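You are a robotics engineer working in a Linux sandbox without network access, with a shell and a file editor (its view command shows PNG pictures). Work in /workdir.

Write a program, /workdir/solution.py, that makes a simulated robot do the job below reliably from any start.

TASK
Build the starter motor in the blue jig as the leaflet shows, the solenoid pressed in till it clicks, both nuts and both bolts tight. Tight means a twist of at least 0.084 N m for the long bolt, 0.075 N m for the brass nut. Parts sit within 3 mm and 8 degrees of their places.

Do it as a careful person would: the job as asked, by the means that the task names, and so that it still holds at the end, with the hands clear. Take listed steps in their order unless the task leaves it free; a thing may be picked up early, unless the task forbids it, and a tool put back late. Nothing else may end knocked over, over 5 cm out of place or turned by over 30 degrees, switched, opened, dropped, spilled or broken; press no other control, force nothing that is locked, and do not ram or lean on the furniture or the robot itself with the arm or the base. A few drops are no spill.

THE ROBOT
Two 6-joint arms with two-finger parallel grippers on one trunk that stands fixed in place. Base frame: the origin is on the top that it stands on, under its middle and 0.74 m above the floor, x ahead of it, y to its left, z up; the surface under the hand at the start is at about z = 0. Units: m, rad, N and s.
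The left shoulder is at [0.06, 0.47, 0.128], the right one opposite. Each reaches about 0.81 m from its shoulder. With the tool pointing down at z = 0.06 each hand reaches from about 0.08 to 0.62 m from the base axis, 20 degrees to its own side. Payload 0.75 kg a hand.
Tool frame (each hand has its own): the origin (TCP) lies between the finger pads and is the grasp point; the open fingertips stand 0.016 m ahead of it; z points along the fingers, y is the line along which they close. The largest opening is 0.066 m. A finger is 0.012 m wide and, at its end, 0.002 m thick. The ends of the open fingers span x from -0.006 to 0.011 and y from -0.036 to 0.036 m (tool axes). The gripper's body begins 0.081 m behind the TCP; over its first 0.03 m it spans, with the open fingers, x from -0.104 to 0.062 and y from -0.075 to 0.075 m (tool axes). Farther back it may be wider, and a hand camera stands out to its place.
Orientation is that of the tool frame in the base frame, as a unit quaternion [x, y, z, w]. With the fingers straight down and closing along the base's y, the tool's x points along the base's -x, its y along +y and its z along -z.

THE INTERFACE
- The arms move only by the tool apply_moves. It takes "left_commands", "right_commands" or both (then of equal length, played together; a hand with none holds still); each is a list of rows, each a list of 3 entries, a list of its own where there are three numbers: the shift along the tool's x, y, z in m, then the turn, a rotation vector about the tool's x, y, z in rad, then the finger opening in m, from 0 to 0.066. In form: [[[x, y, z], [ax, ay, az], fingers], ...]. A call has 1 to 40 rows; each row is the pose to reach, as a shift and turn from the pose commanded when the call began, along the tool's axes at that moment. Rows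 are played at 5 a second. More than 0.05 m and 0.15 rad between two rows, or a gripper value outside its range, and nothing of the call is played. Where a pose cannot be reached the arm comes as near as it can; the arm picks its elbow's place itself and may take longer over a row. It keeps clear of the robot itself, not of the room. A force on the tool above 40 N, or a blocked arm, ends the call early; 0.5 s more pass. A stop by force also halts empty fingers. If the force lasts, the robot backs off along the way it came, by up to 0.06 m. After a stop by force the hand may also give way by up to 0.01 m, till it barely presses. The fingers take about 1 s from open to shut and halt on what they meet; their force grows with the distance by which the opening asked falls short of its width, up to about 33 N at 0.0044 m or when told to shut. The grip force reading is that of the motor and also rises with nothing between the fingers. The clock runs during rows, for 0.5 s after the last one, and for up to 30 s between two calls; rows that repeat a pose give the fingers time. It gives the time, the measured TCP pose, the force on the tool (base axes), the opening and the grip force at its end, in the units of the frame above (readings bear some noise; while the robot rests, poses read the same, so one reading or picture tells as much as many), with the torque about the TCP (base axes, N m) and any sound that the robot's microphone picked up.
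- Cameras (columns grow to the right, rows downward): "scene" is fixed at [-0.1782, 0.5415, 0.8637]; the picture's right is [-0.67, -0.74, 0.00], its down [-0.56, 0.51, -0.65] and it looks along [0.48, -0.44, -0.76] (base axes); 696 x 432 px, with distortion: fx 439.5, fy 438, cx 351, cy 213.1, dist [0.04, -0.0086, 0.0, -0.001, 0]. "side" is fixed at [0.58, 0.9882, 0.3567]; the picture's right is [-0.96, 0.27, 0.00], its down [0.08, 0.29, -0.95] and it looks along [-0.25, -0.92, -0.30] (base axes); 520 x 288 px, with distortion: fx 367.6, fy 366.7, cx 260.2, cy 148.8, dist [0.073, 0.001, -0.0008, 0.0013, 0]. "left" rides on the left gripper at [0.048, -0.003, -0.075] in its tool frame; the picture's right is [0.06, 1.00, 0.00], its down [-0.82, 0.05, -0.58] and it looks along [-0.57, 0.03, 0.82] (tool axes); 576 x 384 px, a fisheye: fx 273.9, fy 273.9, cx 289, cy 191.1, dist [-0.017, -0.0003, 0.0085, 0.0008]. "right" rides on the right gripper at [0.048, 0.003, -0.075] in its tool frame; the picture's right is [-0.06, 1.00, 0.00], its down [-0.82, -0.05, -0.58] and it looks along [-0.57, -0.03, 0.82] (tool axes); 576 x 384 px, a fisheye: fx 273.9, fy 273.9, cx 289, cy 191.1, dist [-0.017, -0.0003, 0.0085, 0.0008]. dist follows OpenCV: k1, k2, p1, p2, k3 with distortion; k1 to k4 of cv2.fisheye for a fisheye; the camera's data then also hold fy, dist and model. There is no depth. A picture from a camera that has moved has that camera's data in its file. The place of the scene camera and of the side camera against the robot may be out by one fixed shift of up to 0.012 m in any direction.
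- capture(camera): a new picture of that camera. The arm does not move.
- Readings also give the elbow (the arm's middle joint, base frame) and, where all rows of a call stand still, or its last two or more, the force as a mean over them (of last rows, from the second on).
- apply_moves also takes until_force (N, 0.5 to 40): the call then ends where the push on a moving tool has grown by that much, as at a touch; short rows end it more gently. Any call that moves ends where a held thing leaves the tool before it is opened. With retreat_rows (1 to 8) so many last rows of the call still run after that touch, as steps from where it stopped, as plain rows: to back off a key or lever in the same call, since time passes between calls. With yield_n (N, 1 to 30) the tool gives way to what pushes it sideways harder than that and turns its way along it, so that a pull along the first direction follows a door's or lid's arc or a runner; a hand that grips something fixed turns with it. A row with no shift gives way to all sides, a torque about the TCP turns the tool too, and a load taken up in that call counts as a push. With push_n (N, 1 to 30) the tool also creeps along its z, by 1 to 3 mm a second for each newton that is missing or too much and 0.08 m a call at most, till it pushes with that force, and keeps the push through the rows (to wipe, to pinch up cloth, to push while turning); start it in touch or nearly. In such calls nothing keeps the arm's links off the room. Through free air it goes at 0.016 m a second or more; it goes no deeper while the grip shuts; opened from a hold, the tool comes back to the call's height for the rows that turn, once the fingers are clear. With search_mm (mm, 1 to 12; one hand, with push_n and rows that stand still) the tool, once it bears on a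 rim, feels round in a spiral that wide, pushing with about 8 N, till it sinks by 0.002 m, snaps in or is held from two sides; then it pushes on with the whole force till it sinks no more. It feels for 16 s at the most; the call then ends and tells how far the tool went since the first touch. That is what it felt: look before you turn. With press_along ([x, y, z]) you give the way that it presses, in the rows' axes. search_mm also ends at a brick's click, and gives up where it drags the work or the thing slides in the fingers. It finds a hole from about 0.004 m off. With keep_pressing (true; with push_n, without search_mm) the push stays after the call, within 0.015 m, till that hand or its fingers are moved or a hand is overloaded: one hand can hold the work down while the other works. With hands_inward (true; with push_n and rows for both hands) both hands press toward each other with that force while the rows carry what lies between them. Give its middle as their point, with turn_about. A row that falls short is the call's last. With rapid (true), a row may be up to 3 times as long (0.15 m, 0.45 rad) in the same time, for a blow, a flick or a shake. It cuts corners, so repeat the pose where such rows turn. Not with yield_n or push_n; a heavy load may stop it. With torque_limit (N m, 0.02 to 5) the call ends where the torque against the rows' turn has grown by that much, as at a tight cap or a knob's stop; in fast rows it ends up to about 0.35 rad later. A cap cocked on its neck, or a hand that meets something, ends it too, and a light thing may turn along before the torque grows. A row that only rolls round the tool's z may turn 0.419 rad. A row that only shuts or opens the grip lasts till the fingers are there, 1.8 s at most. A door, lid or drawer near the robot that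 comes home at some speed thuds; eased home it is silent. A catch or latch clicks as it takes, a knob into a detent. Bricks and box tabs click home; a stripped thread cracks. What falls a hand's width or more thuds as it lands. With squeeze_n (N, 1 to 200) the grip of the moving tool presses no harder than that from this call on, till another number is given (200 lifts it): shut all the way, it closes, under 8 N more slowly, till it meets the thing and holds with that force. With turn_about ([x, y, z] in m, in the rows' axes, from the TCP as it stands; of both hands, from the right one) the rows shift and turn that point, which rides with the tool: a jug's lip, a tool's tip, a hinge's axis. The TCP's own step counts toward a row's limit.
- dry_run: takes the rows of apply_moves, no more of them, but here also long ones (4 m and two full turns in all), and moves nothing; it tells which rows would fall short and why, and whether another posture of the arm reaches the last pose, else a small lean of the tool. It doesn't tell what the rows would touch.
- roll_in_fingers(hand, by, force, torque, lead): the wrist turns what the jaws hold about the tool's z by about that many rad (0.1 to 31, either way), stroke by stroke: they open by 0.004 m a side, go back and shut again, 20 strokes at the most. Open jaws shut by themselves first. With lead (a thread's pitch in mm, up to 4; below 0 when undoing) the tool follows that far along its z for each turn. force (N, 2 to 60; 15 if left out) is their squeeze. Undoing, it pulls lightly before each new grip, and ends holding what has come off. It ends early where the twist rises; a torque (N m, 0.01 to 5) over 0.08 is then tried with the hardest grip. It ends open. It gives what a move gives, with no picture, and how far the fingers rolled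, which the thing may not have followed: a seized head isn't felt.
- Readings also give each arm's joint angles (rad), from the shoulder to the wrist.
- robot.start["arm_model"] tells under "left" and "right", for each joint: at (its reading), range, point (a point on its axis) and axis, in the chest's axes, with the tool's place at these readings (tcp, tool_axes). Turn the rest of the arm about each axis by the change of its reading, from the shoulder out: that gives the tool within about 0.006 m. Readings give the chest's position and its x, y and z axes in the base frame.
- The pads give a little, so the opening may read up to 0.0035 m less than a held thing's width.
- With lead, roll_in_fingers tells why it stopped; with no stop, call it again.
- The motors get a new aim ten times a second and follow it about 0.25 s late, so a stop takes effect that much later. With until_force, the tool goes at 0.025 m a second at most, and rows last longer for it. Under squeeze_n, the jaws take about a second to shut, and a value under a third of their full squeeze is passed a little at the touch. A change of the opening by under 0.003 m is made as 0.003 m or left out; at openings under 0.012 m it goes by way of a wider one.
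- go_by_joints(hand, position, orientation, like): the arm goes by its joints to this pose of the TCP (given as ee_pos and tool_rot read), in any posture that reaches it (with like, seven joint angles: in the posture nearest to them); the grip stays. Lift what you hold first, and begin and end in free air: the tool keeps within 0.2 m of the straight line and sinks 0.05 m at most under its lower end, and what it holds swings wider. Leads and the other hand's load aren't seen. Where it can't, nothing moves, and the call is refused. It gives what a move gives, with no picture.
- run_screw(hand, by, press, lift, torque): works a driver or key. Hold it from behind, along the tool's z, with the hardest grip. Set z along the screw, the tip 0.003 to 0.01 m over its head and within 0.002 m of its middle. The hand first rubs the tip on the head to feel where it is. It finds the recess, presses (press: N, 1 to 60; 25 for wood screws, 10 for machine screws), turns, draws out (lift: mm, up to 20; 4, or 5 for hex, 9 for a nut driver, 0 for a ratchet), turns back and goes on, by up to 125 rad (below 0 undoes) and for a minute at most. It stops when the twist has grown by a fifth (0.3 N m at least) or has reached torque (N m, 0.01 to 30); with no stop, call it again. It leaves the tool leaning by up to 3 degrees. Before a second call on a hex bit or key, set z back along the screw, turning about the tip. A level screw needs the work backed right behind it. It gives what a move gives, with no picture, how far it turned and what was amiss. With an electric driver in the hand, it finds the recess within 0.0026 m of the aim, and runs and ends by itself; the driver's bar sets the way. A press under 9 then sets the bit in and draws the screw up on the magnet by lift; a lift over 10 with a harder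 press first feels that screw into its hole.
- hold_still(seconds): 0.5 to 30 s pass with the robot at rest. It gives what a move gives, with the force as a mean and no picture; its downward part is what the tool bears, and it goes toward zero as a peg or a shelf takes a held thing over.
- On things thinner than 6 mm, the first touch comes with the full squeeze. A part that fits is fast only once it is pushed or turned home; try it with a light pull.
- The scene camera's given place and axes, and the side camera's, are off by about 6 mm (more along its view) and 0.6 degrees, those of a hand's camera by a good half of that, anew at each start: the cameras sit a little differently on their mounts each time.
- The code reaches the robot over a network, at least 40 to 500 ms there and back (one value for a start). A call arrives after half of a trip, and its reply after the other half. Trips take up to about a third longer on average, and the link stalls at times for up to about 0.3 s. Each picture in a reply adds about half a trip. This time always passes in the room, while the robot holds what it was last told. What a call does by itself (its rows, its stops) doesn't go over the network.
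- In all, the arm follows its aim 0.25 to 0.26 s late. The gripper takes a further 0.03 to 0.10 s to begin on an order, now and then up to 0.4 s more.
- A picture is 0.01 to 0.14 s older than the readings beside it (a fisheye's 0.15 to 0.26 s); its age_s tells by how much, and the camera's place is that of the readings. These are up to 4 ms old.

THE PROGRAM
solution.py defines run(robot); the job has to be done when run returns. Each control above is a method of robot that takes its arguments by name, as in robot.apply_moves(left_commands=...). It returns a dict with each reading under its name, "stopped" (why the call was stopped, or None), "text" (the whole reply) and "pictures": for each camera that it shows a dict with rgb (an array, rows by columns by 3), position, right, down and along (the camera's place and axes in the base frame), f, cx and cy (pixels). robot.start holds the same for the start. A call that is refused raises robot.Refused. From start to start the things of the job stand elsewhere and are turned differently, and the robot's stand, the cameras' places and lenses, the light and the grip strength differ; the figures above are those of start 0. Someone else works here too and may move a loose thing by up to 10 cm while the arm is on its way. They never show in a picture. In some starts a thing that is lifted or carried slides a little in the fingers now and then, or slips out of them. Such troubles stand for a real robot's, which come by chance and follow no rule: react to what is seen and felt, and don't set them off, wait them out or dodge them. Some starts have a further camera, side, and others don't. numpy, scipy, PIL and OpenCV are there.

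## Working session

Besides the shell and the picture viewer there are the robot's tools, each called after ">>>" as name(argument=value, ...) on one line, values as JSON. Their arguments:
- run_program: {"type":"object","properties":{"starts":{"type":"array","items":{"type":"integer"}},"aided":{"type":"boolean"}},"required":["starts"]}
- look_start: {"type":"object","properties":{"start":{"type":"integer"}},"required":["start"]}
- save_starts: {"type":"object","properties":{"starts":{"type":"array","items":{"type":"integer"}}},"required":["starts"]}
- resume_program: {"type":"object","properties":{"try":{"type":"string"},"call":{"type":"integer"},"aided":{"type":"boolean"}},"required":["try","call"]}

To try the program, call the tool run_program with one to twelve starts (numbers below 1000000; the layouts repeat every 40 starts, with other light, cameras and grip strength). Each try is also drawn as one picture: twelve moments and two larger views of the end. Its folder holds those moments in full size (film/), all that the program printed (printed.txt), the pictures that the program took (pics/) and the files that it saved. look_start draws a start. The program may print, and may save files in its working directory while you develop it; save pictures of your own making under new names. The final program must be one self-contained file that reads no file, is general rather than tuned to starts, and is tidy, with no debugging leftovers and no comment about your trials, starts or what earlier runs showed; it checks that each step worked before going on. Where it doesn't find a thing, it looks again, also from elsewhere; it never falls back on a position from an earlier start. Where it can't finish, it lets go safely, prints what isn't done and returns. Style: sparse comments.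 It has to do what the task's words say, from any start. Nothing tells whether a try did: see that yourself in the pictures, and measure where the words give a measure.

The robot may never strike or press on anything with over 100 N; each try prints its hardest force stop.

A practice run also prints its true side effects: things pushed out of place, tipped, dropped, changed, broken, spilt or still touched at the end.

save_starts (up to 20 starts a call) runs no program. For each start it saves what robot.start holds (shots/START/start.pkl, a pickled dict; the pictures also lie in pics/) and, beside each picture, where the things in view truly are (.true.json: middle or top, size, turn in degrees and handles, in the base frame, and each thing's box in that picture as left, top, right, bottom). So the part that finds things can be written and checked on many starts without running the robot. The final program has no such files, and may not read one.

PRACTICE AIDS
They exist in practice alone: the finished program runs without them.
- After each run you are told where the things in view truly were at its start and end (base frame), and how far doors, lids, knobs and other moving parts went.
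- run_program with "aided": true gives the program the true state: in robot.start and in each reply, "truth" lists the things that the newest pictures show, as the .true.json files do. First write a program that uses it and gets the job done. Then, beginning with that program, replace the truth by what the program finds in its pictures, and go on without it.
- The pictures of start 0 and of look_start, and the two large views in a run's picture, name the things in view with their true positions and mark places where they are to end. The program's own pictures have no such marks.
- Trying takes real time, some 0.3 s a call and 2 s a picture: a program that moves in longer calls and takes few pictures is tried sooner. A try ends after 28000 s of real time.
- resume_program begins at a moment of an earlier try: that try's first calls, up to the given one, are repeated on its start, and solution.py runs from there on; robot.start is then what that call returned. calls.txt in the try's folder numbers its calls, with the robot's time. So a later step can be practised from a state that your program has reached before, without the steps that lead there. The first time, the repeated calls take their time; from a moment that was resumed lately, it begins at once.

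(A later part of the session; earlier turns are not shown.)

```bash
cd /workdir; cat src/e_arm.py src/g_look.py
```

```text
# ---------------------------------------------------------------- arms

ELBOW, FOREARM, HAND = np.array([0.0596, 0, 0.3]), 0.3, 0.1997
JOINT_AXES = (2, 1, 1, 2, 1, 2)
JOINT_LOW = np.array([-2.9, -1.5, 0.45, -2.3, 0.25, -2.98])
JOINT_HIGH = np.array([2.9, 1.18, 2.9, 2.3, 2.14, 2.98])
STIFFNESS = np.array([43, 200, 210, 10, 37, 10.0])
PLAY = np.array([1.8, 9, 5.8, 2, 3.6, 1.5]) * MM
DOWN = np.diag([-1.0, 1, -1, 1])
OPEN = 0.066


class Trouble(Exception):
    """A step didn't go as planned."""


def spin(axis, angles):
    T = np.tile(np.eye(4), np.shape(angles) + (1, 1))
    a, b = (axis + 1) % 3, (axis + 2) % 3
    T[..., a, a] = T[..., b, b] = np.cos(angles)
    T[..., b, a] = np.sin(angles)
    T[..., a, b] = -T[..., b, a]
    return T


def links(base, q):
    """The frame after each joint; the last is the tool's."""
    frames, T = [], base
    for j, axis in enumerate(JOINT_AXES):
        T = T @ pose({2: ELBOW, 3: FOREARM * EZ, 5: HAND * EZ}.get(j, 0)) @ spin(axis, q[..., j])
        frames.append(T)
    return frames


def joints_for(T):
    """Joint angles for tool poses in the shoulder's frame; a pose out of reach gives a straight elbow."""
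    x, y, z = np.moveaxis(T[..., :3, 3] - HAND * T[..., :3, 2], -1, 0)
    upper, bend, span = norm(ELBOW), np.arctan2(ELBOW[0], ELBOW[2]), np.sqrt(x * x + y * y + z * z)
    a = np.arccos(np.clip((upper ** 2 + span ** 2 - FOREARM ** 2) / (2 * upper * span), -1, 1))
    b = np.arccos(np.clip((span ** 2 - upper ** 2 - FOREARM ** 2) / (2 * upper * FOREARM), -1, 1))
    waist, shoulder, elbow = np.arctan2(y, x), np.arctan2(np.hypot(x, y), z) - a - bend, b + bend
    M = spin(1, -shoulder - elbow) @ spin(2, -waist) @ T
    return np.stack([waist, shoulder, elbow, np.arctan2(M[..., 1, 2], M[..., 0, 2]),
                     np.arccos(np.clip(M[..., 2, 2], -1, 1)), np.arctan2(M[..., 2, 1], -M[..., 2, 0])], -1)


def slack(q):
    """How far joint angles are from their nearest limit."""
    return np.minimum(q - JOINT_LOW, JOINT_HIGH - q).min(-1)


def jacobian(frames):
    """Twist of the tool, in its own frame, per turn of each joint."""
    back = inv(frames[-1])
    return np.array([adjoint(back @ T)[:, 3 + axis] for T, axis in zip(frames, JOINT_AXES)]).T


def steps_between(poses):
    moves = np.linalg.norm(np.diff(poses[:, :3, 3], axis=0), axis=1)
    cosines = (np.einsum('nij,nij->n', poses[1:, :3, :3], poses[:-1, :3, :3]) - 1) / 2
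    return moves, np.arccos(np.clip(cosines, -1, 1))


class Arm:
    """One arm. Poses are true ones: the readings, corrected by what the cameras have shown."""

    def __init__(self, robot, name):
        self.robot, self.name, self.side = robot, name, 1 if name == 'left' else -1
        self.shoulder = pose(np.add(robot.start['chest position'], (0.06, 0.47 * self.side, 0)))
        self.base = self.fitted = self.shoulder
        self.zero, self.tip, self.sightings = np.zeros(6), np.eye(4), []
        self.read(robot.start)
        self.aim, self.aimed, self.opening = self.reading, self.q, OPEN
        self.mount = inv(self.reading) @ Picture(robot.start['pictures'][name]).given
        self.sag, self.play, self.doubt = np.array([0, -9, -7, 0, -3, 0]) * MM, PLAY.copy(), 3.0
        self.adrift, self.sighted = True, None
        self.held, self.grip, self.width, self.held_gap, self.load = None, None, 0.0, 0.0, 0.0

    def read(self, reply):
        def get(key):
            return np.array(reply[f'{self.name}_{key}'], float)

        self.reading = pose(get('ee_pos'), Rotation.from_quat(get('tool_rot')).as_matrix())
        q = get('joint angles')[[0, 1, 3, 4, 5, 6]] * np.where(np.array(JOINT_AXES) == 2, -self.side, 1)
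        frames = links(self.shoulder, q)
        self.q = q + np.linalg.pinv(jacobian(frames)[:3], 0.05) @ (inv(frames[-1]) @ self.reading)[:3, 3]
        self.gap, self.force, self.torque = float(get('finger_gap')), get('wrist_force'), get('torque')
        self.squeeze = float(get('grip_force'))

    def frames(self, q):
        frames = links(self.base, q + self.zero)
        return frames[:-1] + [frames[-1] @ self.tip]

    @property
    def tool(self):
        return self.frames(self.q)[-1]

    def solve(self, T):
        return joints_for(inv(self.base) @ T @ inv(self.tip)) - self.zero

    def learn(self, q, tool, spread):
        """Refits the joints' zeros and both ends of the arm to every true tool pose seen so far."""
        weight = np.linalg.inv(spread + np.diag([0.0007] * 3 + [0.003] * 3) ** 2)
        self.sightings = [s for s in self.sightings if np.abs(s[0] - q).max() > 0.15] + [(q, tool, weight)]
        self.base = self.fitted
        prior = np.repeat([0.012, 0.035, 0.006, 0.003, 0.003, 0.003], 3) ** -2.0
        for _ in range(2):
            away = np.r_[self.zero, untwist(inv(self.shoulder) @ self.base), untwist(self.tip)]
            H, b = np.diag(prior), -prior * away
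            for q, tool, weight in self.sightings:
                frames = self.frames(q)
                A = np.c_[jacobian(frames), adjoint(inv(frames[-1]) @ self.base), np.eye(6)]
                miss = untwist(inv(frames[-1]) @ tool)
                weight = weight / max(1, miss @ weight @ miss / 30) ** 0.5
                H, b = H + A.T @ weight @ A, b + A.T @ weight @ miss
            x = np.linalg.solve(H, b)
            self.zero, self.base, self.tip = self.zero + x[:6], self.base @ twist(x[6:12]), self.tip @ twist(x[12:])
        self.fitted = self.base

    def correct(self, tool):
        """Takes this as the tool's true pose, for moves nearby."""
        self.base, self.sighted = tool @ inv(self.tool) @ self.base, self.q

    def forget(self):
        self.base, self.sighted = self.fitted, None

    def hold(self, thing, grip, width, weight):
        self.held, self.grip, self.width, self.held_gap = thing, grip, width, self.gap
        self.load, self.doubt = weight, self.doubt + 1

    def release(self):
        thing = self.held
        thing.T = self.part
        self.held, self.load = None, 0.0
        return thing

    @property
    def part(self):
        """The pose of the held part."""
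        return self.tool @ self.grip

    @property
    def foot(self):
        return self.part[:3, 3]

    def line(self, T, step=0.012):
        """Joint angles along the straight line from the tool to T."""
        start = self.tool
        move = untwist(inv(start) @ T)
        n = int(max(norm(move[:3]) / step, norm(move[3:]) / (step * 8))) + 1
        path = self.solve(np.array([start @ twist(move * (i + 1) / n) for i in range(n)]))
        if slack(path).min() < -0.06 or np.abs(np.diff(np.r_[[self.q], path], axis=0)).max() > 0.6:
            raise Trouble(f"the {self.name} arm can't reach along that line")
        return path

    def give(self, q, force):
        """How far the joints' aims must lead for the tool to exert this force."""
        frames = self.frames(q)
        return jacobian(frames)[:3].T @ (force @ frames[-1][:3, :3]) / STIFFNESS

    def _paced(self, path, speed):
        """One set of joint angles per row, at this speed, slowing toward the end."""
        path = np.r_[[self.q], path]
        fine = np.concatenate([np.linspace(a, b, int(np.abs(b - a).max() / 0.02) + 1, endpoint=False)
                               for a, b in zip(path, path[1:])] + [path[-1:]])
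        moves, turns = steps_between(links(self.shoulder, fine)[-1])
        rows = np.r_[0, np.cumsum(np.max([moves / (0.2 * speed), turns / min(0.135, 3 * speed),
                                          np.abs(np.diff(fine, axis=0)).max(1) / 0.2], 0) + 1e-9)]
        marks = np.linspace(0, rows[-1], int(rows[-1]) + 2)
        if rows[-1] > 0.5:
            marks = np.r_[marks[:-1], marks[-1] - marks[1] * np.array([0.45, 0.12, 0])]
        return np.array([np.interp(marks, rows, column) for column in fine.T]).T

    def follow(self, path, speed=0.2, free=True):
        """Plays a joint path, leading each joint by its friction; in free air, learns from how it ends."""
        points = self._paced(np.array(path), speed)
        ways, way = [], np.zeros(6)
        for i, step in enumerate(np.diff(points, axis=0)):
            ahead = points[min(i + 6, len(points) - 1)] - points[i]
            way = np.where((np.abs(ahead) > 0.0004) & (ahead * step > 0), np.sign(step), way)
            ways.append(way)
        borne = np.linspace(self.give(points[0], self.load * EZ), self.give(points[-1], self.load * EZ), len(ways))
        idle = np.clip((self.aimed - self.q - self.sag - borne[0]) / self.play, -0.6, 0.6)
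        ways = np.array(ways)
        aims = points[1:] + self.sag + borne + self.play * np.where(ways == 0, idle, ways)
        whole = self._send(aims)
        self.doubt += 0.03 + min(1.0, 2 * np.abs(points[-1] - points[0]).max() ** 2)
        if whole and free:
            way = way * (np.abs(points[-1] - points[max(0, len(points) - 7)]) > 0.0004)
            surprise = np.clip(self.aimed - self.q - self.sag - borne[-1] - self.play * way, -0.03, 0.03) * (way != 0)
            gain = self.doubt / (self.doubt + 1)
            self.sag, self.doubt = self.sag + gain * surprise, gain
            far = np.abs(points[-1] - points[0]) > 0.008
            self.play = np.clip(self.play + 0.06 * (1 - gain) * surprise * way * far, 0.6 * PLAY, 1.5 * PLAY)
        return whole

    def _send(self, aims, **limits):
        aims = np.r_[[self.aimed], aims]
        moves, turns = steps_between(links(self.shoulder, aims)[-1])
        parts = np.maximum(moves / 0.046, turns / 0.14).astype(int) + 1
        aims = np.concatenate([np.linspace(a, b, n + 1)[1:] for a, b, n in zip(aims, aims[1:], parts)])
        for batch in np.array_split(aims, -(-len(aims) // 40)):
            poses = links(self.shoulder, batch)[-1]
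            rows = [[xi[:3].tolist(), xi[3:].tolist(), self.opening] for xi in map(untwist, inv(self.aim) @ poses)]
            reply = self.call('apply_moves', **{f'{self.name}_commands': rows}, **limits)
            self.aim, self.aimed = poses[-1], batch[-1]
            if reply['stopped'] or 'short' in reply['text']:
                self.lose_aim()
                return False
        return True

    def call(self, control, **arguments):
        reply = getattr(self.robot, control)(**arguments)
        self.read(reply)
        if self.held and (self.gap < max(self.held_gap - 0.004, 0.0008) or 'left the tool' in reply['text']):
            thing = self.release()
            thing.lost = True
            self.lose_aim()
            raise Trouble(f'the {thing.name} slipped out of the fingers')
        return reply

    def lose_aim(self, aimed=None):
        """After a stop the motors keep their lead, but their aims are known only roughly."""
        self.aimed = self.q + self.sag + self.give(self.q, self.load * EZ) if aimed is None else aimed
        self.aim, self.adrift, self.doubt = links(self.shoulder, self.aimed)[-1], True, self.doubt + 1

    def find_aim(self):
        """In free air, makes the robot's commanded pose a known one again."""
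        if self.adrift:
            aim = links(self.shoulder, self.aimed)[-1]
            self.call('go_by_joints', hand=self.name, position=aim[:3, 3].tolist(),
                      orientation=Rotation.from_matrix(aim[:3, :3]).as_quat().tolist(),
                      like=np.insert(self.aimed * np.where(np.array(JOINT_AXES) == 2, -self.side, 1), 2, 0).tolist())
            self.aim, self.adrift = aim, False

    def go(self, T, speed=0.1, within=None, free=True):
        """Moves the tool straight to T, with up to three corrections to come within that distance."""
        whole = self.follow(self.line(T), speed, free)
        for _ in range(3 if within and whole else 0):
            miss = untwist(inv(self.tool) @ T)
            if norm(miss[:3]) + 0.03 * norm(miss[3:]) > within:
                whole = self.follow(self.line(T), 0.03)
        return whole

    def hover(self, T, within=0.0007):
        """Brings the held part to a pose nearby."""
        for _ in range(4):
            if norm(untwist(inv(T) @ self.part) * [1, 1, 0.5, 0.04, 0.04, 0.02]) > within:
                self.go(T @ inv(self.grip), 0.03)

    def press(self, force, rows=12):
        """Bears straight down with this force until the hand is next moved; tells whether something clicked."""
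        still = {f'{self.name}_commands': [[[0, 0, 0], [0, 0, 0], self.opening]] * rows}
        reply = self.call('apply_moves', **still, push_n=force, press_along=(-self.aim[2, :3]).tolist(), keep_pressing=True)
        return 'snap' in reply['text'] or 'click' in reply['text']

    def roll(self, to, step=0.4, **limits):
        """Turns the last joint alone to this angle; tells whether it got there."""
        angle = to - self.aimed[5]
        rows = [[[0, 0, 0], [0, 0, a], self.opening] for a in np.linspace(0, angle, int(abs(angle) / step) + 2)[1:].tolist()]
        if self.call('apply_moves', **{f'{self.name}_commands': rows}, **limits)['stopped']:
            self.lose_aim(np.r_[self.aimed[:5], self.q[5]])
            return False
        self.aim, self.aimed = self.aim @ rz(angle), np.r_[self.aimed[:5], to]
        return True

    def relax(self, opening, **limits):
        """Moves the fingers while the joints' aims go to where friction holds the arm best."""
        self.opening = min(opening, OPEN)
        self._send((self.q + self.sag)[None], **limits)

    def back_off(self, T):
        """Leaves for T after a call that has shifted the commanded pose by itself."""
        self.go(T, 0.06, free=False)
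        self.lose_aim()

    def set_fingers(self, opening, **limits):
        self.opening = min(opening, OPEN)
        self._send(self.aimed[None], **limits)

    def picture(self):
        return Picture(self.robot.capture(camera=self.name)['pictures'][self.name])


# ---------------------------------------------------------------- looking with the hands' cameras

def fingers_at(chain, gap):
    return [(shape_of(name), [*chain, shift(y=side * gap / 2)]) for name, side in (('fingerp', 1), ('fingerm', -1))]


class View:
    """A picture from a hand's camera, with the true pose of that hand still to be fitted."""

    def __init__(self, arm, doubt=1.0):
        self.arm, self.picture = arm, arm.picture()
        self.q, self.gap = arm.q, arm.gap
        if arm.sighted is not None:
            doubt *= min(1.0, 0.35 + 2 * np.abs(arm.q - arm.sighted).max())
        self.tool = Guess(arm.tool, 0.003 * min(doubt, 2.5), 0.012 * doubt, (0, 0, -0.03))
        self.camera = [self.tool, arm.mount]
        for shape, chain in fingers_at([inv(arm.mount)], self.gap):
            for solid in shape.solids:
                rim = apply(Sight.product(chain), np.concatenate([edge[0] for edge in solid.edges(4)]) * MM)
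                rim = rim[unit(rim)[:, 2] > 0.15]
                if len(rim) > 2:
                    hull = cv2.convexHull(self.picture.pixels(rim).astype(np.int32))
                    cv2.fillConvexPoly(self.picture.blocked, hull, 1)
                    cv2.polylines(self.picture.blocked, [hull], True, 1, 7)


def screens_before(eye, solid, solids):
    """The solids, each a shape with a chain, that may hide a part of this one."""
    def cone(shape, chain):
        ray = apply(Sight.product(chain), shape.middle) - eye
        return unit(ray), np.arcsin(min(1, shape.radius / norm(ray))), norm(ray)

    way, width, far = cone(*solid)
    found = []
    for other in solids:
        ray, spread, away = cone(*other)
        if other is not solid and way @ ray > np.cos(width + spread) and away - other[0].radius < far + solid[0].radius:
            found.append((away, other))
    return [other for _, other in sorted(found, key=lambda entry: entry[0])]


def sights_of(room, views, things, chains=None):
    """Sights of these things in these views; chains gives the poses of those being fitted."""
    chains, sights = chains or {}, []
    tools = {arm: arm.tool for arm in room.arms} | {view.arm: view.tool for view in views}
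    chains = {arm.held: [tools[arm], arm.grip] for arm in room.arms if arm.held} | chains
    solids = {t: (t.shape, chains.get(t, [t.T])) for t in room.things
              if t in chains or not (t.covered or t.lost or t.name == 'leaflet')}
    for view in views:
        eye, other = Sight.product(view.camera), room.other(view.arm)
        hand = [*fingers_at([tools[other]], other.gap), (shape_of('palm'), [tools[other]])]
        for thing in things:
            shape, chain = solids[thing]
            middle = apply(inv(eye) @ Sight.product(chain), shape.middle)
            if norm(middle) < 0.42 and unit(middle)[2] > 0.4 - shape.radius / norm(middle):
                screens = screens_before(eye[:3, 3], solids[thing], [*solids.values(), *hand])
                trust = 0.15 if thing is view.arm.held and thing.name == 'bolt' else min(1, 0.2 / norm(middle)) ** 2
                sights.append(Sight(view.picture, view.camera, shape, chain, screens, trust))
                sights[-1].thing, sights[-1].view = thing, view
    return sights


def agreement(sights, thing=None, view=None):
    """The share of the expected edges that the pictures show."""
    chosen = [s for s in sights if thing in (None, s.thing) and view in (None, s.view) and len(s.k) >= 8]
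    return sum(s.match() * len(s.k) for s in chosen) / max(1, sum(len(s.k) for s in chosen))


def viewpoints(arm, target, distances, rises, above=0.25):
    """Postures whose camera shows the target above the picture's middle, with the ways they look."""
    grid = np.meshgrid(np.arange(24) * np.pi / 12, np.array(rises) * DEG, distances, [0, np.pi])
    azimuth, rise, distance, roll = (a.ravel() for a in grid)
    frames = spin(2, azimuth) @ spin(1, np.pi / 2 + rise)
    frames[:, :3, 3] = target - distance[:, None] * frames[:, :3, 2]
    q = arm.solve(frames @ spin(2, roll - np.pi / 2) @ rx(-above) @ inv(arm.mount))
    keep = slack(q) > 0.08
    return q[keep], frames[keep]


def calibrate_mount(arm, room):
    """Fits the camera's place on the hand to the fingers that it sees."""
    mount, sights = Guess(arm.mount, 0.002, 0.005), []
    for opening in (OPEN, 0.02):
        arm.set_fingers(opening)
        picture = arm.picture()
        picture.blocked[300:] = 1
        sights += [Sight(picture, [mount], *finger) for finger in fingers_at([], arm.gap)]
    hunt(sights, mount)
    fit(sights, [mount], (2.5, 1.5, 1, 0.7))
    arm.mount = mount.T
    arm.set_fingers(OPEN)


def blue_spot(picture, camera):
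    """The middle of the largest patch of the jig's blue on the bench, and its area."""
    x, y = np.meshgrid(np.arange(0.1, 0.52, 0.004), np.arange(-0.35, 0.35, 0.004))
    points = np.stack([x, y, np.full(x.shape, 0.03)], -1)
    pixels = picture.pixels(apply(inv(camera), points))
    r, g, b = np.moveaxis(cv2.remap(picture.rgb, pixels.astype('f4'), None, cv2.INTER_LINEAR) + 4.0, -1, 0)
    blue = ndimage.binary_opening(picture.shows(pixels) & (b > 1.45 * r) & (b > 1.25 * g), iterations=2)
    patches, count = ndimage.label(ndimage.binary_closing(blue, iterations=4))
    if not count:
        return None, 0
    patch = patches == np.bincount(patches[patches > 0]).argmax()
    return points[patch].mean(0), patch.sum() * 0.004 ** 2


def find_jig(room):
    """Finds the jig in the scene camera or, failing that, from the hands."""
    for arm in (None, *room.arms, None):
        if arm:
            q, _ = viewpoints(arm, np.array([0.3, 0, 0]), [0.38], [60, 75])
            room.travel(arm, q[np.abs(q - arm.q).max(1).argmin()])
        picture = arm.picture() if arm else Picture(room.robot.capture(camera='scene')['pictures']['scene'])
        place, area = blue_spot(picture, picture.given)
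        if area > 0.008:
            jig = Guess(shift(*place[:2]) @ rz(-np.pi / 2), (0.015, 0.015, 0.005), (0.005, 0.005, 0.08))
            sights = [Sight(picture, [picture.given], shape_of('jig'), [jig])]
            hunt(sights, jig)
            fit(sights, [jig])
            if sights[0].match() > 0.25:
                return Thing('jig', shift(*jig.T[:2, 3]) @ rz(heading(jig.T[:3, 0])))
        if arm:
            room.park(arm)
    raise Trouble("the jig wasn't found")


def calibrate_arm(room, arm, jig):
    """Learns the arm's errors from views of the jig in postures as unlike as can be."""
    q, _ = viewpoints(arm, jig.middle, [0.24, 0.3], [45, 60, 75, 88])
    q = q[(room.clearance(arm, q, OPEN, 0.04) > 0.03) & (slack(q) > 0.15)]
    tried, count = [], 0
    while count < 4:
        if len(tried) == 10 or not len(q):
            raise Trouble(f"the {arm.name} camera doesn't make out the jig")
        novelty = np.linalg.norm((q[:, None] - tried) * [1, 2, 2, 1, 1, 0.4], axis=-1).min(1) if tried else -np.abs(q - arm.q).max(1)
        tried.append(q[novelty.argmax()])
        room.travel(arm, tried[-1])
        view = View(arm, 2.5 if count else 4)
        sights = sights_of(room, [view], [jig])
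        hunt(sights, view.tool, 8000)
        fit(sights, [view.tool], (6, 4, 2.5, 1.5, 1, 0.7))
        if agreement(sights) > 0.35:
            arm.learn(view.q, view.tool.T, view.tool.spread)
            count += 1
```

```bash
cd /workdir; cat src/i_skills.py src/k_survey.py src/l_job.py
```

```text
# ---------------------------------------------------------------- handling parts

class Fitter:
    def __init__(self, room):
        self.room = room

    def study(self, views, subjects=None, socket=None):
        """Fits the hands, the motor's play on the jig, the subjects' guesses and the part that is to be entered."""
        room, subjects, jig = self.room, subjects or {}, self.room.named('jig')[0]
        built = [t for t in room.things if t.seated and t not in subjects]
        motor = Guess(np.eye(4), (0.0005, 0.0005, 0.0001), (0.001, 0.001, 0.005), jig.middle)
        own = {t: Guess(t.T, (0.0004, 0.0004, 0.0002), (0.004, 0.004, 0.05)) for t in built if t is socket and t.name != 'nose'}
        chains = {t: [motor, own.get(t, t.T)] for t in built if not t.covered} | subjects
        sights = sights_of(room, views, [jig, *chains], chains)
        for view in views:
            hunt([s for s in sights if s.view is view and s.thing not in subjects], view.tool)
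        guesses = [*own.values(), *(chain[-1] for chain in subjects.values())]
        for guess in [*own.values(), *(link for chain in subjects.values() for link in chain * len(chain))]:
            hunt(sights, guess)
        fit(sights, [motor, *guesses, *(view.tool for view in views)], (2.5, 2, 1.5, 1, 0.7))
        for t in built:
            t.T = motor.T @ (own[t].T if t in own else t.T)
        log('  study', *[f'{v.arm.name[0]}{tw(v.tool.prior @ inv(v.tool.prior) @ twist(v.tool.moved()))[:3]} {agreement([s for s in sights if s.thing not in subjects], None, v):.2f}' for v in views], 'motor', (apply(motor.T, jig.middle) - jig.middle)[:2] / MM, *[tw(twist(g.moved()))[[0, 1, 5]] for g in own.values()])
        for view in views:
            if view.q is view.arm.q:
                view.arm.correct(view.tool.T)
        return sights

    def watch(self, arm, target, postures, way, anew=False):
        """Brings the other hand's camera to where it sees the target, looking along this way or against it."""
        room, watcher = self.room, self.room.other(arm)
        q, frames = viewpoints(watcher, target, [0.15, 0.18, 0.21, 0.26], [15, 30, 45, 60], 0.15)
        balls = np.concatenate([room.balls(arm, posture) for posture in postures])
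        score = (3 if anew else 1.5) * np.abs(frames[:, :3, 2] @ unit(way * [1, 1, 0])) - np.abs(frames[:, 2, 2] + 0.5)
        score += np.minimum(slack(q) / 0.2, 1) - 8 * np.linalg.norm(frames[:, :3, 3] - target, axis=1)
        score += 0.4 * (not anew) * (np.abs(q - watcher.q).max(1) < 0.25) - 0.1 * np.abs(q - watcher.q).max(1)
        for thing in room.things:
            if thing.seated and not thing.covered:
                eyes, spot = apply(inv(thing.T), frames[:, :3, 3]), apply(inv(thing.T), target)
                score -= 1.5 * thing.shape.hides(spot + 0.008 * unit(eyes - spot), eyes)
        if watcher.opening < OPEN:
            watcher.set_fingers(OPEN)
        batches = np.array_split(np.argsort(-score), len(q) // 25 + 1) if len(q) else []
        free = (k[room.clearance(watcher, q[k], OPEN, 0.03, balls=balls) > 0.025] for k in batches)
        for k in itertools.islice((k[0] for k in free if len(k)), 4):
            with contextlib.suppress(Trouble):
                return room.travel(watcher, q[k])
        room.make_way(arm, postures)

    def locate(self, arm, thing, doubt):
        """Fits a loose thing in the hand's camera; tells how far it is from where it was thought to be."""
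        view, twirl = View(arm), 0.3 if thing.name in THREADS else 0.04 + 15 * doubt
        guess = Guess(thing.T, (doubt, doubt, 0.001), (0.02, 0.02, twirl), thing.shape.middle)
        sights = sights_of(self.room, [view], [thing], {thing: [guess]})
        hunt(sights, guess)
        fit(sights, [guess, view.tool], (3, 2, 1.5, 1, 0.7))
        log('locate', thing.name, (apply(guess.T, thing.shape.middle) - thing.middle) / MM, tw(guess.T @ inv(thing.T))[3:], 'tool', tw(inv(arm.tool) @ view.tool.T), agreement(sights))
        if agreement(sights) < 0.33:
            thing.lost = True
            raise Trouble(f"the {thing.name} isn't where it was")
        thing.T = guess.T
        arm.correct(view.tool.T)
        return guess.moved()

    def take(self, arm, thing, grasp, width, height, spare):
        room, grasp = self.room, inv(thing.T) @ shift(z=height) @ thing.T @ grasp
        arm.forget()
        before = arm.solve(thing.T @ grasp @ shift(z=-BACK))
        room.make_way(arm, [before, arm.solve(thing.T @ grasp)])
        arm.set_fingers(width + spare)
        room.travel(arm, before)
        moved = self.locate(arm, thing, 0.005)
        if norm(moved[3:]) > 0.2:
            raise Trouble(f'the {thing.name} is turned otherwise than it seemed')
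        arm.go(thing.T @ grasp @ shift(z=-0.028), 0.08, 0.0015)
        self.locate(arm, thing, 0.0015)
        for height in (0, 0.0015, 0.003):
            arm.go(shift(z=height) @ thing.T @ grasp, 0.04, 0.001)
            log('at grasp', tw(inv(thing.T @ grasp) @ arm.tool), arm.force)
            for opening in (width + 0.003, width - 0.001):
                if 0.012 < opening < arm.opening - 0.003:
                    arm.set_fingers(opening)
            arm.set_fingers(0)
            log('gap', arm.gap / MM, width / MM, arm.squeeze, tw(inv(thing.T @ grasp) @ arm.tool))
            if arm.gap < width + 0.004:
                break
            arm.set_fingers(width + spare)
        if abs(arm.gap - width) > 0.004 or arm.gap < 0.0008:
            arm.set_fingers(width + spare)
            arm.go(arm.tool @ shift(z=-BACK), 0.08)
            raise Trouble(f'the fingers missed the {thing.name}')
        if thing.name in THREADS:
            grasp = rz(-wrap(heading(grasp[:3, 1]) - np.pi / 2, SIXTH)) @ grasp
        above = shift(z=room.lift(thing)) @ arm.tool
        arm.hold(thing, inv(grasp), width, PARTS[thing.name].weight)
        arm.go(above, 0.06)
        self.look_held(arm)

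    def look_held(self, arm):
        """Fits the held part in the hand's own camera."""
        view, thing = View(arm), arm.held
        grip = Guess(arm.grip, (0.0015, 0.0006, 0.0015), (0.01, 0.015 + 0.012 * arm.load, 0.03), apply(inv(arm.grip), (PAD, 0, 0.01)))
        sights = sights_of(self.room, [view], [thing], {thing: [view.tool, grip]})
        hunt(sights, grip)
        fit(sights, [grip], (2.5, 2, 1.5, 1, 0.7))
        log('held', thing.name, tw(inv(arm.grip) @ grip.T), agreement(sights))
        arm.grip = grip.T

    def look_over(self, arm, seat, around=False):
        """Fits the held part against the work, from two sides or, if asked or if those don't do, from three."""
        watcher, thing = self.room.other(arm), arm.held
        views = [View(arm), View(watcher)]
        while True:
            if around:
                self.watch(arm, arm.foot, [arm.q], np.cross((watcher.tool @ watcher.mount)[:3, 2], EZ), True)
                views.append(View(watcher))
            grip = Guess(arm.grip, 0.001, 0.03, apply(inv(arm.grip), (PAD, 0, 0.01)))
            sights = self.study(views, {thing: [views[0].tool, grip]}, seat.socket)
            log('held', thing.name, tw(inv(arm.grip) @ grip.T), *[agreement(sights, thing, v) for v in views], dev_true(self.room, thing, arm.tool @ grip.T))
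            arm.grip = grip.T
            if around or np.linalg.eigvalsh(views[0].tool.spread[:3, :3])[-1] < 0.0015 ** 2:
                return
            around = True

    def lower(self, arm, path, height):
        """Lowers the held part along a path in light steps, pressing at its end; tells how far above the height it stays."""
        floor, stride = path(height)[2, 3], 0.009
        while True:
            left = arm.foot[2] - floor
            goal = max(0, left - left / np.ceil(max(left, 0.001) / stride))
            arm.go(path(height + goal) @ inv(arm.grip), 0.04, free=False)
            log('  lower', goal / MM, (arm.part - path(height + goal))[:3, 3] / MM, arm.force, arm.gap / MM)
            caught, stride = arm.foot[2] - floor > goal + 0.0035, 0.012
            if caught or goal < 1e-4:
                break
        if height == 0 and not (caught and arm.held.name == 'bolt') and goal < 1e-4:
            arm.go(path(-0.005) @ inv(arm.grip), 0.04, free=False)
            log('  pressed', (arm.part - path(0))[:3, 3] / MM, arm.force, arm.gap / MM)
        return arm.foot[2] - floor

    def line_up(self, arm, seat, height, around=False):
        for _ in range(3):
            self.look_over(arm, seat, around or seat.name == 'bolt')
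            miss, around = untwist(inv(seat.at(height)) @ arm.part), False
            log('  gate', miss[:3] / MM, miss[3:] / DEG)
            arm.hover(seat.at(height))
            if norm(miss[:2]) < 0.0025 and norm(miss[3:5]) < 0.03:
                break

    def feed(self, arm, seat, height):
        """Lowers the part to this height; where it catches, lifts it a little and tries the likeliest other spot."""
        def path(z):
            return pose(aside[:3]) @ seat.at(z) @ turn(aside[3:])

        rng, aside = self.room.rng, np.zeros(6)
        spots = rng.normal(0, 0.0008, (300, 2))
        near = np.exp(-np.linalg.norm(spots[:, None] - spots, axis=-1) ** 2 / 0.0006 ** 2)
        chance, caught = np.ones(len(spots)), np.inf
        for attempt in range(12):
            above = self.lower(arm, path, height)
            if above < (0.0035 if height else seat.slop):
                return
            if above < caught - 0.003:
                chance[:], caught = 1, above
            log('  caught', above / MM, aside[:2] / MM)
            chance *= 1 - 0.7 * np.exp(-np.linalg.norm(spots - aside[:2], axis=1) ** 2 / 0.0007 ** 2)
            clear = height + above + 0.004
            arm.go(path(clear + 0.001) @ inv(arm.grip), 0.03, free=False)
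            if attempt % 3 == 0 or seat.name == 'bolt':
                self.line_up(arm, seat, clear, around=attempt > 0)
            if attempt:
                aside = np.r_[spots[(near @ chance).argmax()], 0, rng.normal(0, 0.005, 3)]
                arm.hover(path(clear))
        raise Trouble(f"the {arm.held.name} doesn't go in")

    def insert(self, arm, seat, height, spare):
        postures = [arm.solve(seat.at(z) @ inv(arm.grip)) for z in (height, seat.gates[0])]
        across, watched = arm.frames(postures[0])[-1][:3, 1], seat.gates[0]
        self.watch(arm, seat.at(watched - 0.004)[:3, 3], [arm.q, *postures], across)
        self.room.travel(arm, arm.solve(seat.at(watched + HOVER) @ inv(arm.grip)))
        self.line_up(arm, seat, watched + HOVER / 2)
        for gate, below in zip(seat.gates, [*seat.gates[1:], height]):
            arm.hover(seat.at(gate), 0.002)
            if gate < watched - 0.05:
                self.watch(arm, seat.at(gate - 0.004)[:3, 3], postures, across)
            self.line_up(arm, seat, gate)
            self.feed(arm, seat, below)
        log('down', tw(inv(seat.at(0)) @ arm.part))
        self.let_go(arm, spare)

    def withdraw(self, arm):
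        """Lifts the held part out of whatever it is in."""
        arm.held.T = arm.part
        if (rise := self.room.lift(arm.held)) > LIFT or arm.foot[2] < 0.3:
            with contextlib.suppress(Trouble):
                arm.go(shift(z=rise) @ arm.tool, 0.05)

    def set_down(self, arm, plan):
        room, thing = self.room, arm.held
        for _ in range(3):
            goal, (height, spare) = plan.goal_on_bench(arm)
            above = arm.solve(shift(z=LIFT) @ goal @ inv(arm.grip))
            room.make_way(arm, [above, arm.solve(goal @ inv(arm.grip))])
            room.travel(arm, above)
            self.look_held(arm)
            if np.isfinite(reachable(arm, goal @ inv(arm.grip), 0.01)):
                break
        arm.go(shift(z=0.012) @ goal @ inv(arm.grip), 0.05, 0.002)
        self.lower(arm, lambda z: shift(z=z) @ goal, height)
        self.let_go(arm, spare)
        thing.T = shift(*(thing.T - goal)[:2, 3]) @ goal
        self.locate(arm, thing, 0.003)

    def let_go(self, arm, spare):
        arm.load = 0.0
        arm.go(arm.tool, 0.03, free=False)
        arm.release()
        arm.set_fingers(arm.width + spare)
        arm.go(arm.tool @ shift(z=-BACK), 0.08)

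    def inspect(self, thing, seat):
        """Fits the part where it was put; tells whether it sits in its seat."""
        views = [View(arm) for arm in self.room.arms]
        guess = Guess(seat.at(0), (0.0015, 0.0015, 0.004), 0.04, thing.shape.middle)
        sights = self.study(views, {thing: [guess]})
        miss, seen = untwist(inv(seat.at(0)) @ guess.T), agreement(sights, thing)
        log('inspect', thing.name, tw(twist(miss)), *[agreement(sights, thing, v) for v in views])
        askew = norm(miss[3:5]) > 0.09 or PARTS[thing.name].keyed and abs(miss[5]) > 0.1
        aside = min(norm(apply(twist(miss), z * EZ)[:2]) for z in (0, thing.shape.high[2]))
        thing.seated = seen > 0.3 and aside < 0.003 and abs(miss[2]) < 0.003 and not askew
        thing.T = seat.at(0) @ twist(miss * [0.5, 0.5, 0.5, 0, 0, 1]) if thing.seated else guess.T
        thing.lost = seen <= 0.3
        return thing.seated

    def poise(self, arm, spot, turns, costs):
        """Brings the shut fingertips to just above the spot, in the best of these orientations."""
        ends = apply(turns, [(PAD - PAD_HALF, 0, TIP), (PAD + PAD_HALF, 0, TIP)])
        share = 0.5 + 0.5 * np.tanh((ends[:, 0, 2:] - ends[:, 1, 2:]) / 0.001)
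        tools = turns.copy()
        tools[:, :3, 3] = spot - ends[:, 0] - share * (ends[:, 1] - ends[:, 0])
        arm.forget()
        score = rate(self.room, arm, tools, np.zeros(len(tools)), 0.02, [(0.004, 0, 0)])[0] - costs
        if not np.isfinite(score.max()):
            raise Trouble(f"the {arm.name} hand can't get to where it has to press")
        tool = tools[score.argmax()]
        self.room.make_way(arm, arm.solve(np.array([tool, tool @ shift(z=-BACK)])))
        arm.set_fingers(0.03)
        self.room.travel(arm, arm.solve(tool @ shift(z=-BACK)))
        self.study([View(arm)])
        arm.set_fingers(0)
        arm.go(shift(z=0.003) @ tool, 0.05, 0.0012)
        log('poise', score.max(), tw(inv(tool) @ arm.tool))

    def click_in(self, solenoid, nose):
        """One hand holds the nose down by its flange, so that it can't tip while the other presses."""
        left, right = self.room.arms
        slants = [(a, t, r) for a in range(-30, 31, 15) for t in (35, 45, 55) for r in (90, 270)]
        turns = np.array([pose(axes=nose.T[:3, :3]) @ rz(a * DEG) @ ry(-t * DEG) @ rz(r * DEG) @ DOWN for a, t, r in slants])
        self.poise(left, apply(nose.T, (-0.0425, 0, 0.0192)), turns, 0)
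        left.press(12, 10)
        slants = [(a, t, r) for t in (0, 10, 20, 30) for a in range(0, 360 if t else 1, 30) for r in range(0, 360, 90)]
        turns = np.array([pose(axes=nose.T[:3, :3]) @ turn(t * DEG * np.r_[polar(1, a), 0]) @ rz(r * DEG) @ DOWN for a, t, r in slants])
        self.poise(right, apply(solenoid.T, (-0.003, 0, 0.0758)), turns, np.array(slants)[:, 1] / 50)
        clicked = any(right.press(force) for force in (10, 18, 24, 30))
        for arm in (right, left):
            arm.back_off(shift(z=0.015) @ arm.tool @ shift(z=-0.04))
        return clicked


# ---------------------------------------------------------------- finding the parts

def view_of(room, arm, target, distances=(0.27, 0.31), rises=(65, 77, 89), way=None):
    """Moves the hand's camera over the target, looking along this way if it can, and takes a view."""
    q, frames = viewpoints(arm, target, distances, rises, 0.15)
    cost = 0.5 * np.abs((q - arm.q) * [1, 1, 1, 1, 1, 0.5]).max(1) - np.minimum(slack(q) / 0.2, 1)
    cost += 8 * np.linalg.norm(frames[:, :3, 3] - target, axis=1) - 2 * frames[:, :3, 2] @ (-EZ if way is None else way)
    best = np.argsort(cost)[:60]
    if len(best):
        room.make_way(arm, q[best[:1]])
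        for k in best[room.clearance(arm, q[best], OPEN, 0.03) > 0.025][:3]:
            with contextlib.suppress(Trouble):
                room.travel(arm, q[k])
                arm.forget()
                return [View(arm)]
    return []


def look_round(room, arm):
    """Views of the arm's half of the bench."""
    targets = [(0.2, 0.07), (0.36, 0.07), (0.5, 0.1), (0.54, 0.27), (0.54, 0.43), (0.38, 0.43), (0.38, 0.25), (0.22, 0.22), (0.24, 0.36)]
    views = [view for x, y in targets for view in view_of(room, arm, np.array([x, y * arm.side, 0]))]
    room.park(arm)
    return views


def wake(robot):
    """Calibrates both arms at the jig."""
    room = Room(robot)
    for arm in room.arms:
        arm.find_aim()
        calibrate_mount(arm, room)
    for arm in room.arms:
        room.park(arm)
    jig = find_jig(room)
    room.things += [jig, Thing('leaflet', shift(jig.T[0, 3] + 0.2, jig.T[1, 3]))]
    for arm in room.arms:
        calibrate_arm(room, arm, jig)
        room.park(arm)
    return room


# ---------------------------------------------------------------- the job

def seats():
    """The leaflet's steps."""
    return [
        Seat('nose', 'jig', (0, 0, 42.9), [19]),
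        Seat('pinion', 'nose', (0, 0, -22.8), [97], drop=24),
        Seat('ring', 'nose', (0, 0, 55.6), [17], hides=['pinion']),
        Seat('carrier', 'nose', (0, 0, -1.1), [88, 66], drop=24),
        *[Seat('planet', 'carrier', (*pin, 64.7), [21], drop=9) for pin in PLANET_PINS],
        Seat('bearing', 'nose', (0, 0, 77.6), [9], slop=1.5, hides=['carrier', 'planet']),
        Seat('armature', 'nose', (0, 0, 63.6), [31]),
        Seat('barrel', 'nose', (0, 0, 67.6), [122, 26], hides=['ring', 'bearing']),
        Seat('plunger', 'nose', (*SIDE_BORE, 41.2), [31], drop=12),
        Seat('solenoid', 'nose', (*SIDE_BORE, 62), [31, 11], hides=['plunger']),
        Seat('brushes', 'nose', (0, 0, 157.6), [36, 20]),
        Seat('nut', 'solenoid', (*STUDS[0], 89.8), [14], drop=9),
        Seat('nut', 'solenoid', (*STUDS[1], 87), [16.8], drop=9),
        Seat('cover', 'nose', (0, 0, 157.4), [33, 15], hides=['armature']),
        *[Seat('bolt', 'nose', (*ear, 63.9), [123, 7], slop=2.8, through='cover') for ear in EARS]]


class Job:
    def __init__(self, room):
        self.room, self.fitter, self.todo = room, Fitter(room), []
        *parts, one, other = seats()
        for seat in parts:
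            after = {'solenoid': ['click'], 'nut': ['tighten']}.get(seat.name, [])
            self.todo += [(action, seat) for action in ['place', *after]]
        self.todo += [('place', one), ('place', other), ('snug', other), ('tighten', one), ('tighten', other)]

    def loose(self, name):
        """The part to take next."""
        things = [t for t in self.room.named(name) if not t.seated]
        if all(t.lost for t in things):
            self.search(things[0])
        return next(t for t in things if not t.lost)

    def place(self, seat):
        """Brings a part to its seat, by way of the bench where it has to be taken anew."""
        room, fitter = self.room, self.fitter
        seat.find_in(room)
        for _ in range(12):
            try:
                for arm in room.arms:
                    if arm.held:
                        fitter.set_down(arm, Plan(room, arm.held, seat))
                thing = self.loose(seat.name)
                plan = Plan(room, thing, seat)
                arm, k, way, direct = plan.pick()
                fitter.take(arm, thing, plan.part.tools[k], plan.part.widths[k], *way)
                arm.forget()
                if direct and (way := plan.way_in(arm)):
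                    fitter.insert(arm, seat, *way)
                    if fitter.inspect(thing, seat):
                        seat.thing = thing
                        for other in room.things:
                            other.covered |= other.name in seat.hides
                        return
                else:
                    fitter.set_down(arm, plan)
            except Trouble as trouble:
                log('TROUBLE', trouble)
                dev_trouble(self)
        raise Trouble(f"the {seat.name} couldn't be put in its place")

    def click(self, seat):
        if not any(self.fitter.click_in(seat.thing, seat.on) for _ in range(2)):
            raise Trouble("the solenoid didn't click")
        seat.thing.T = shift(z=seat.at(-0.0012)[2, 3] - seat.thing.T[2, 3]) @ seat.thing.T

    def snug(self, seat):
        """Leaves a bolt just short of home, so that the cover stays level while the other one is tightened."""
        self.tighten(seat, 0.0018)

    def tighten(self, seat, short=None):
        if not any(Screwing(self.fitter, seat).run(short) for _ in range(2)):
            raise Trouble(f"a {seat.name} didn't run home")
```

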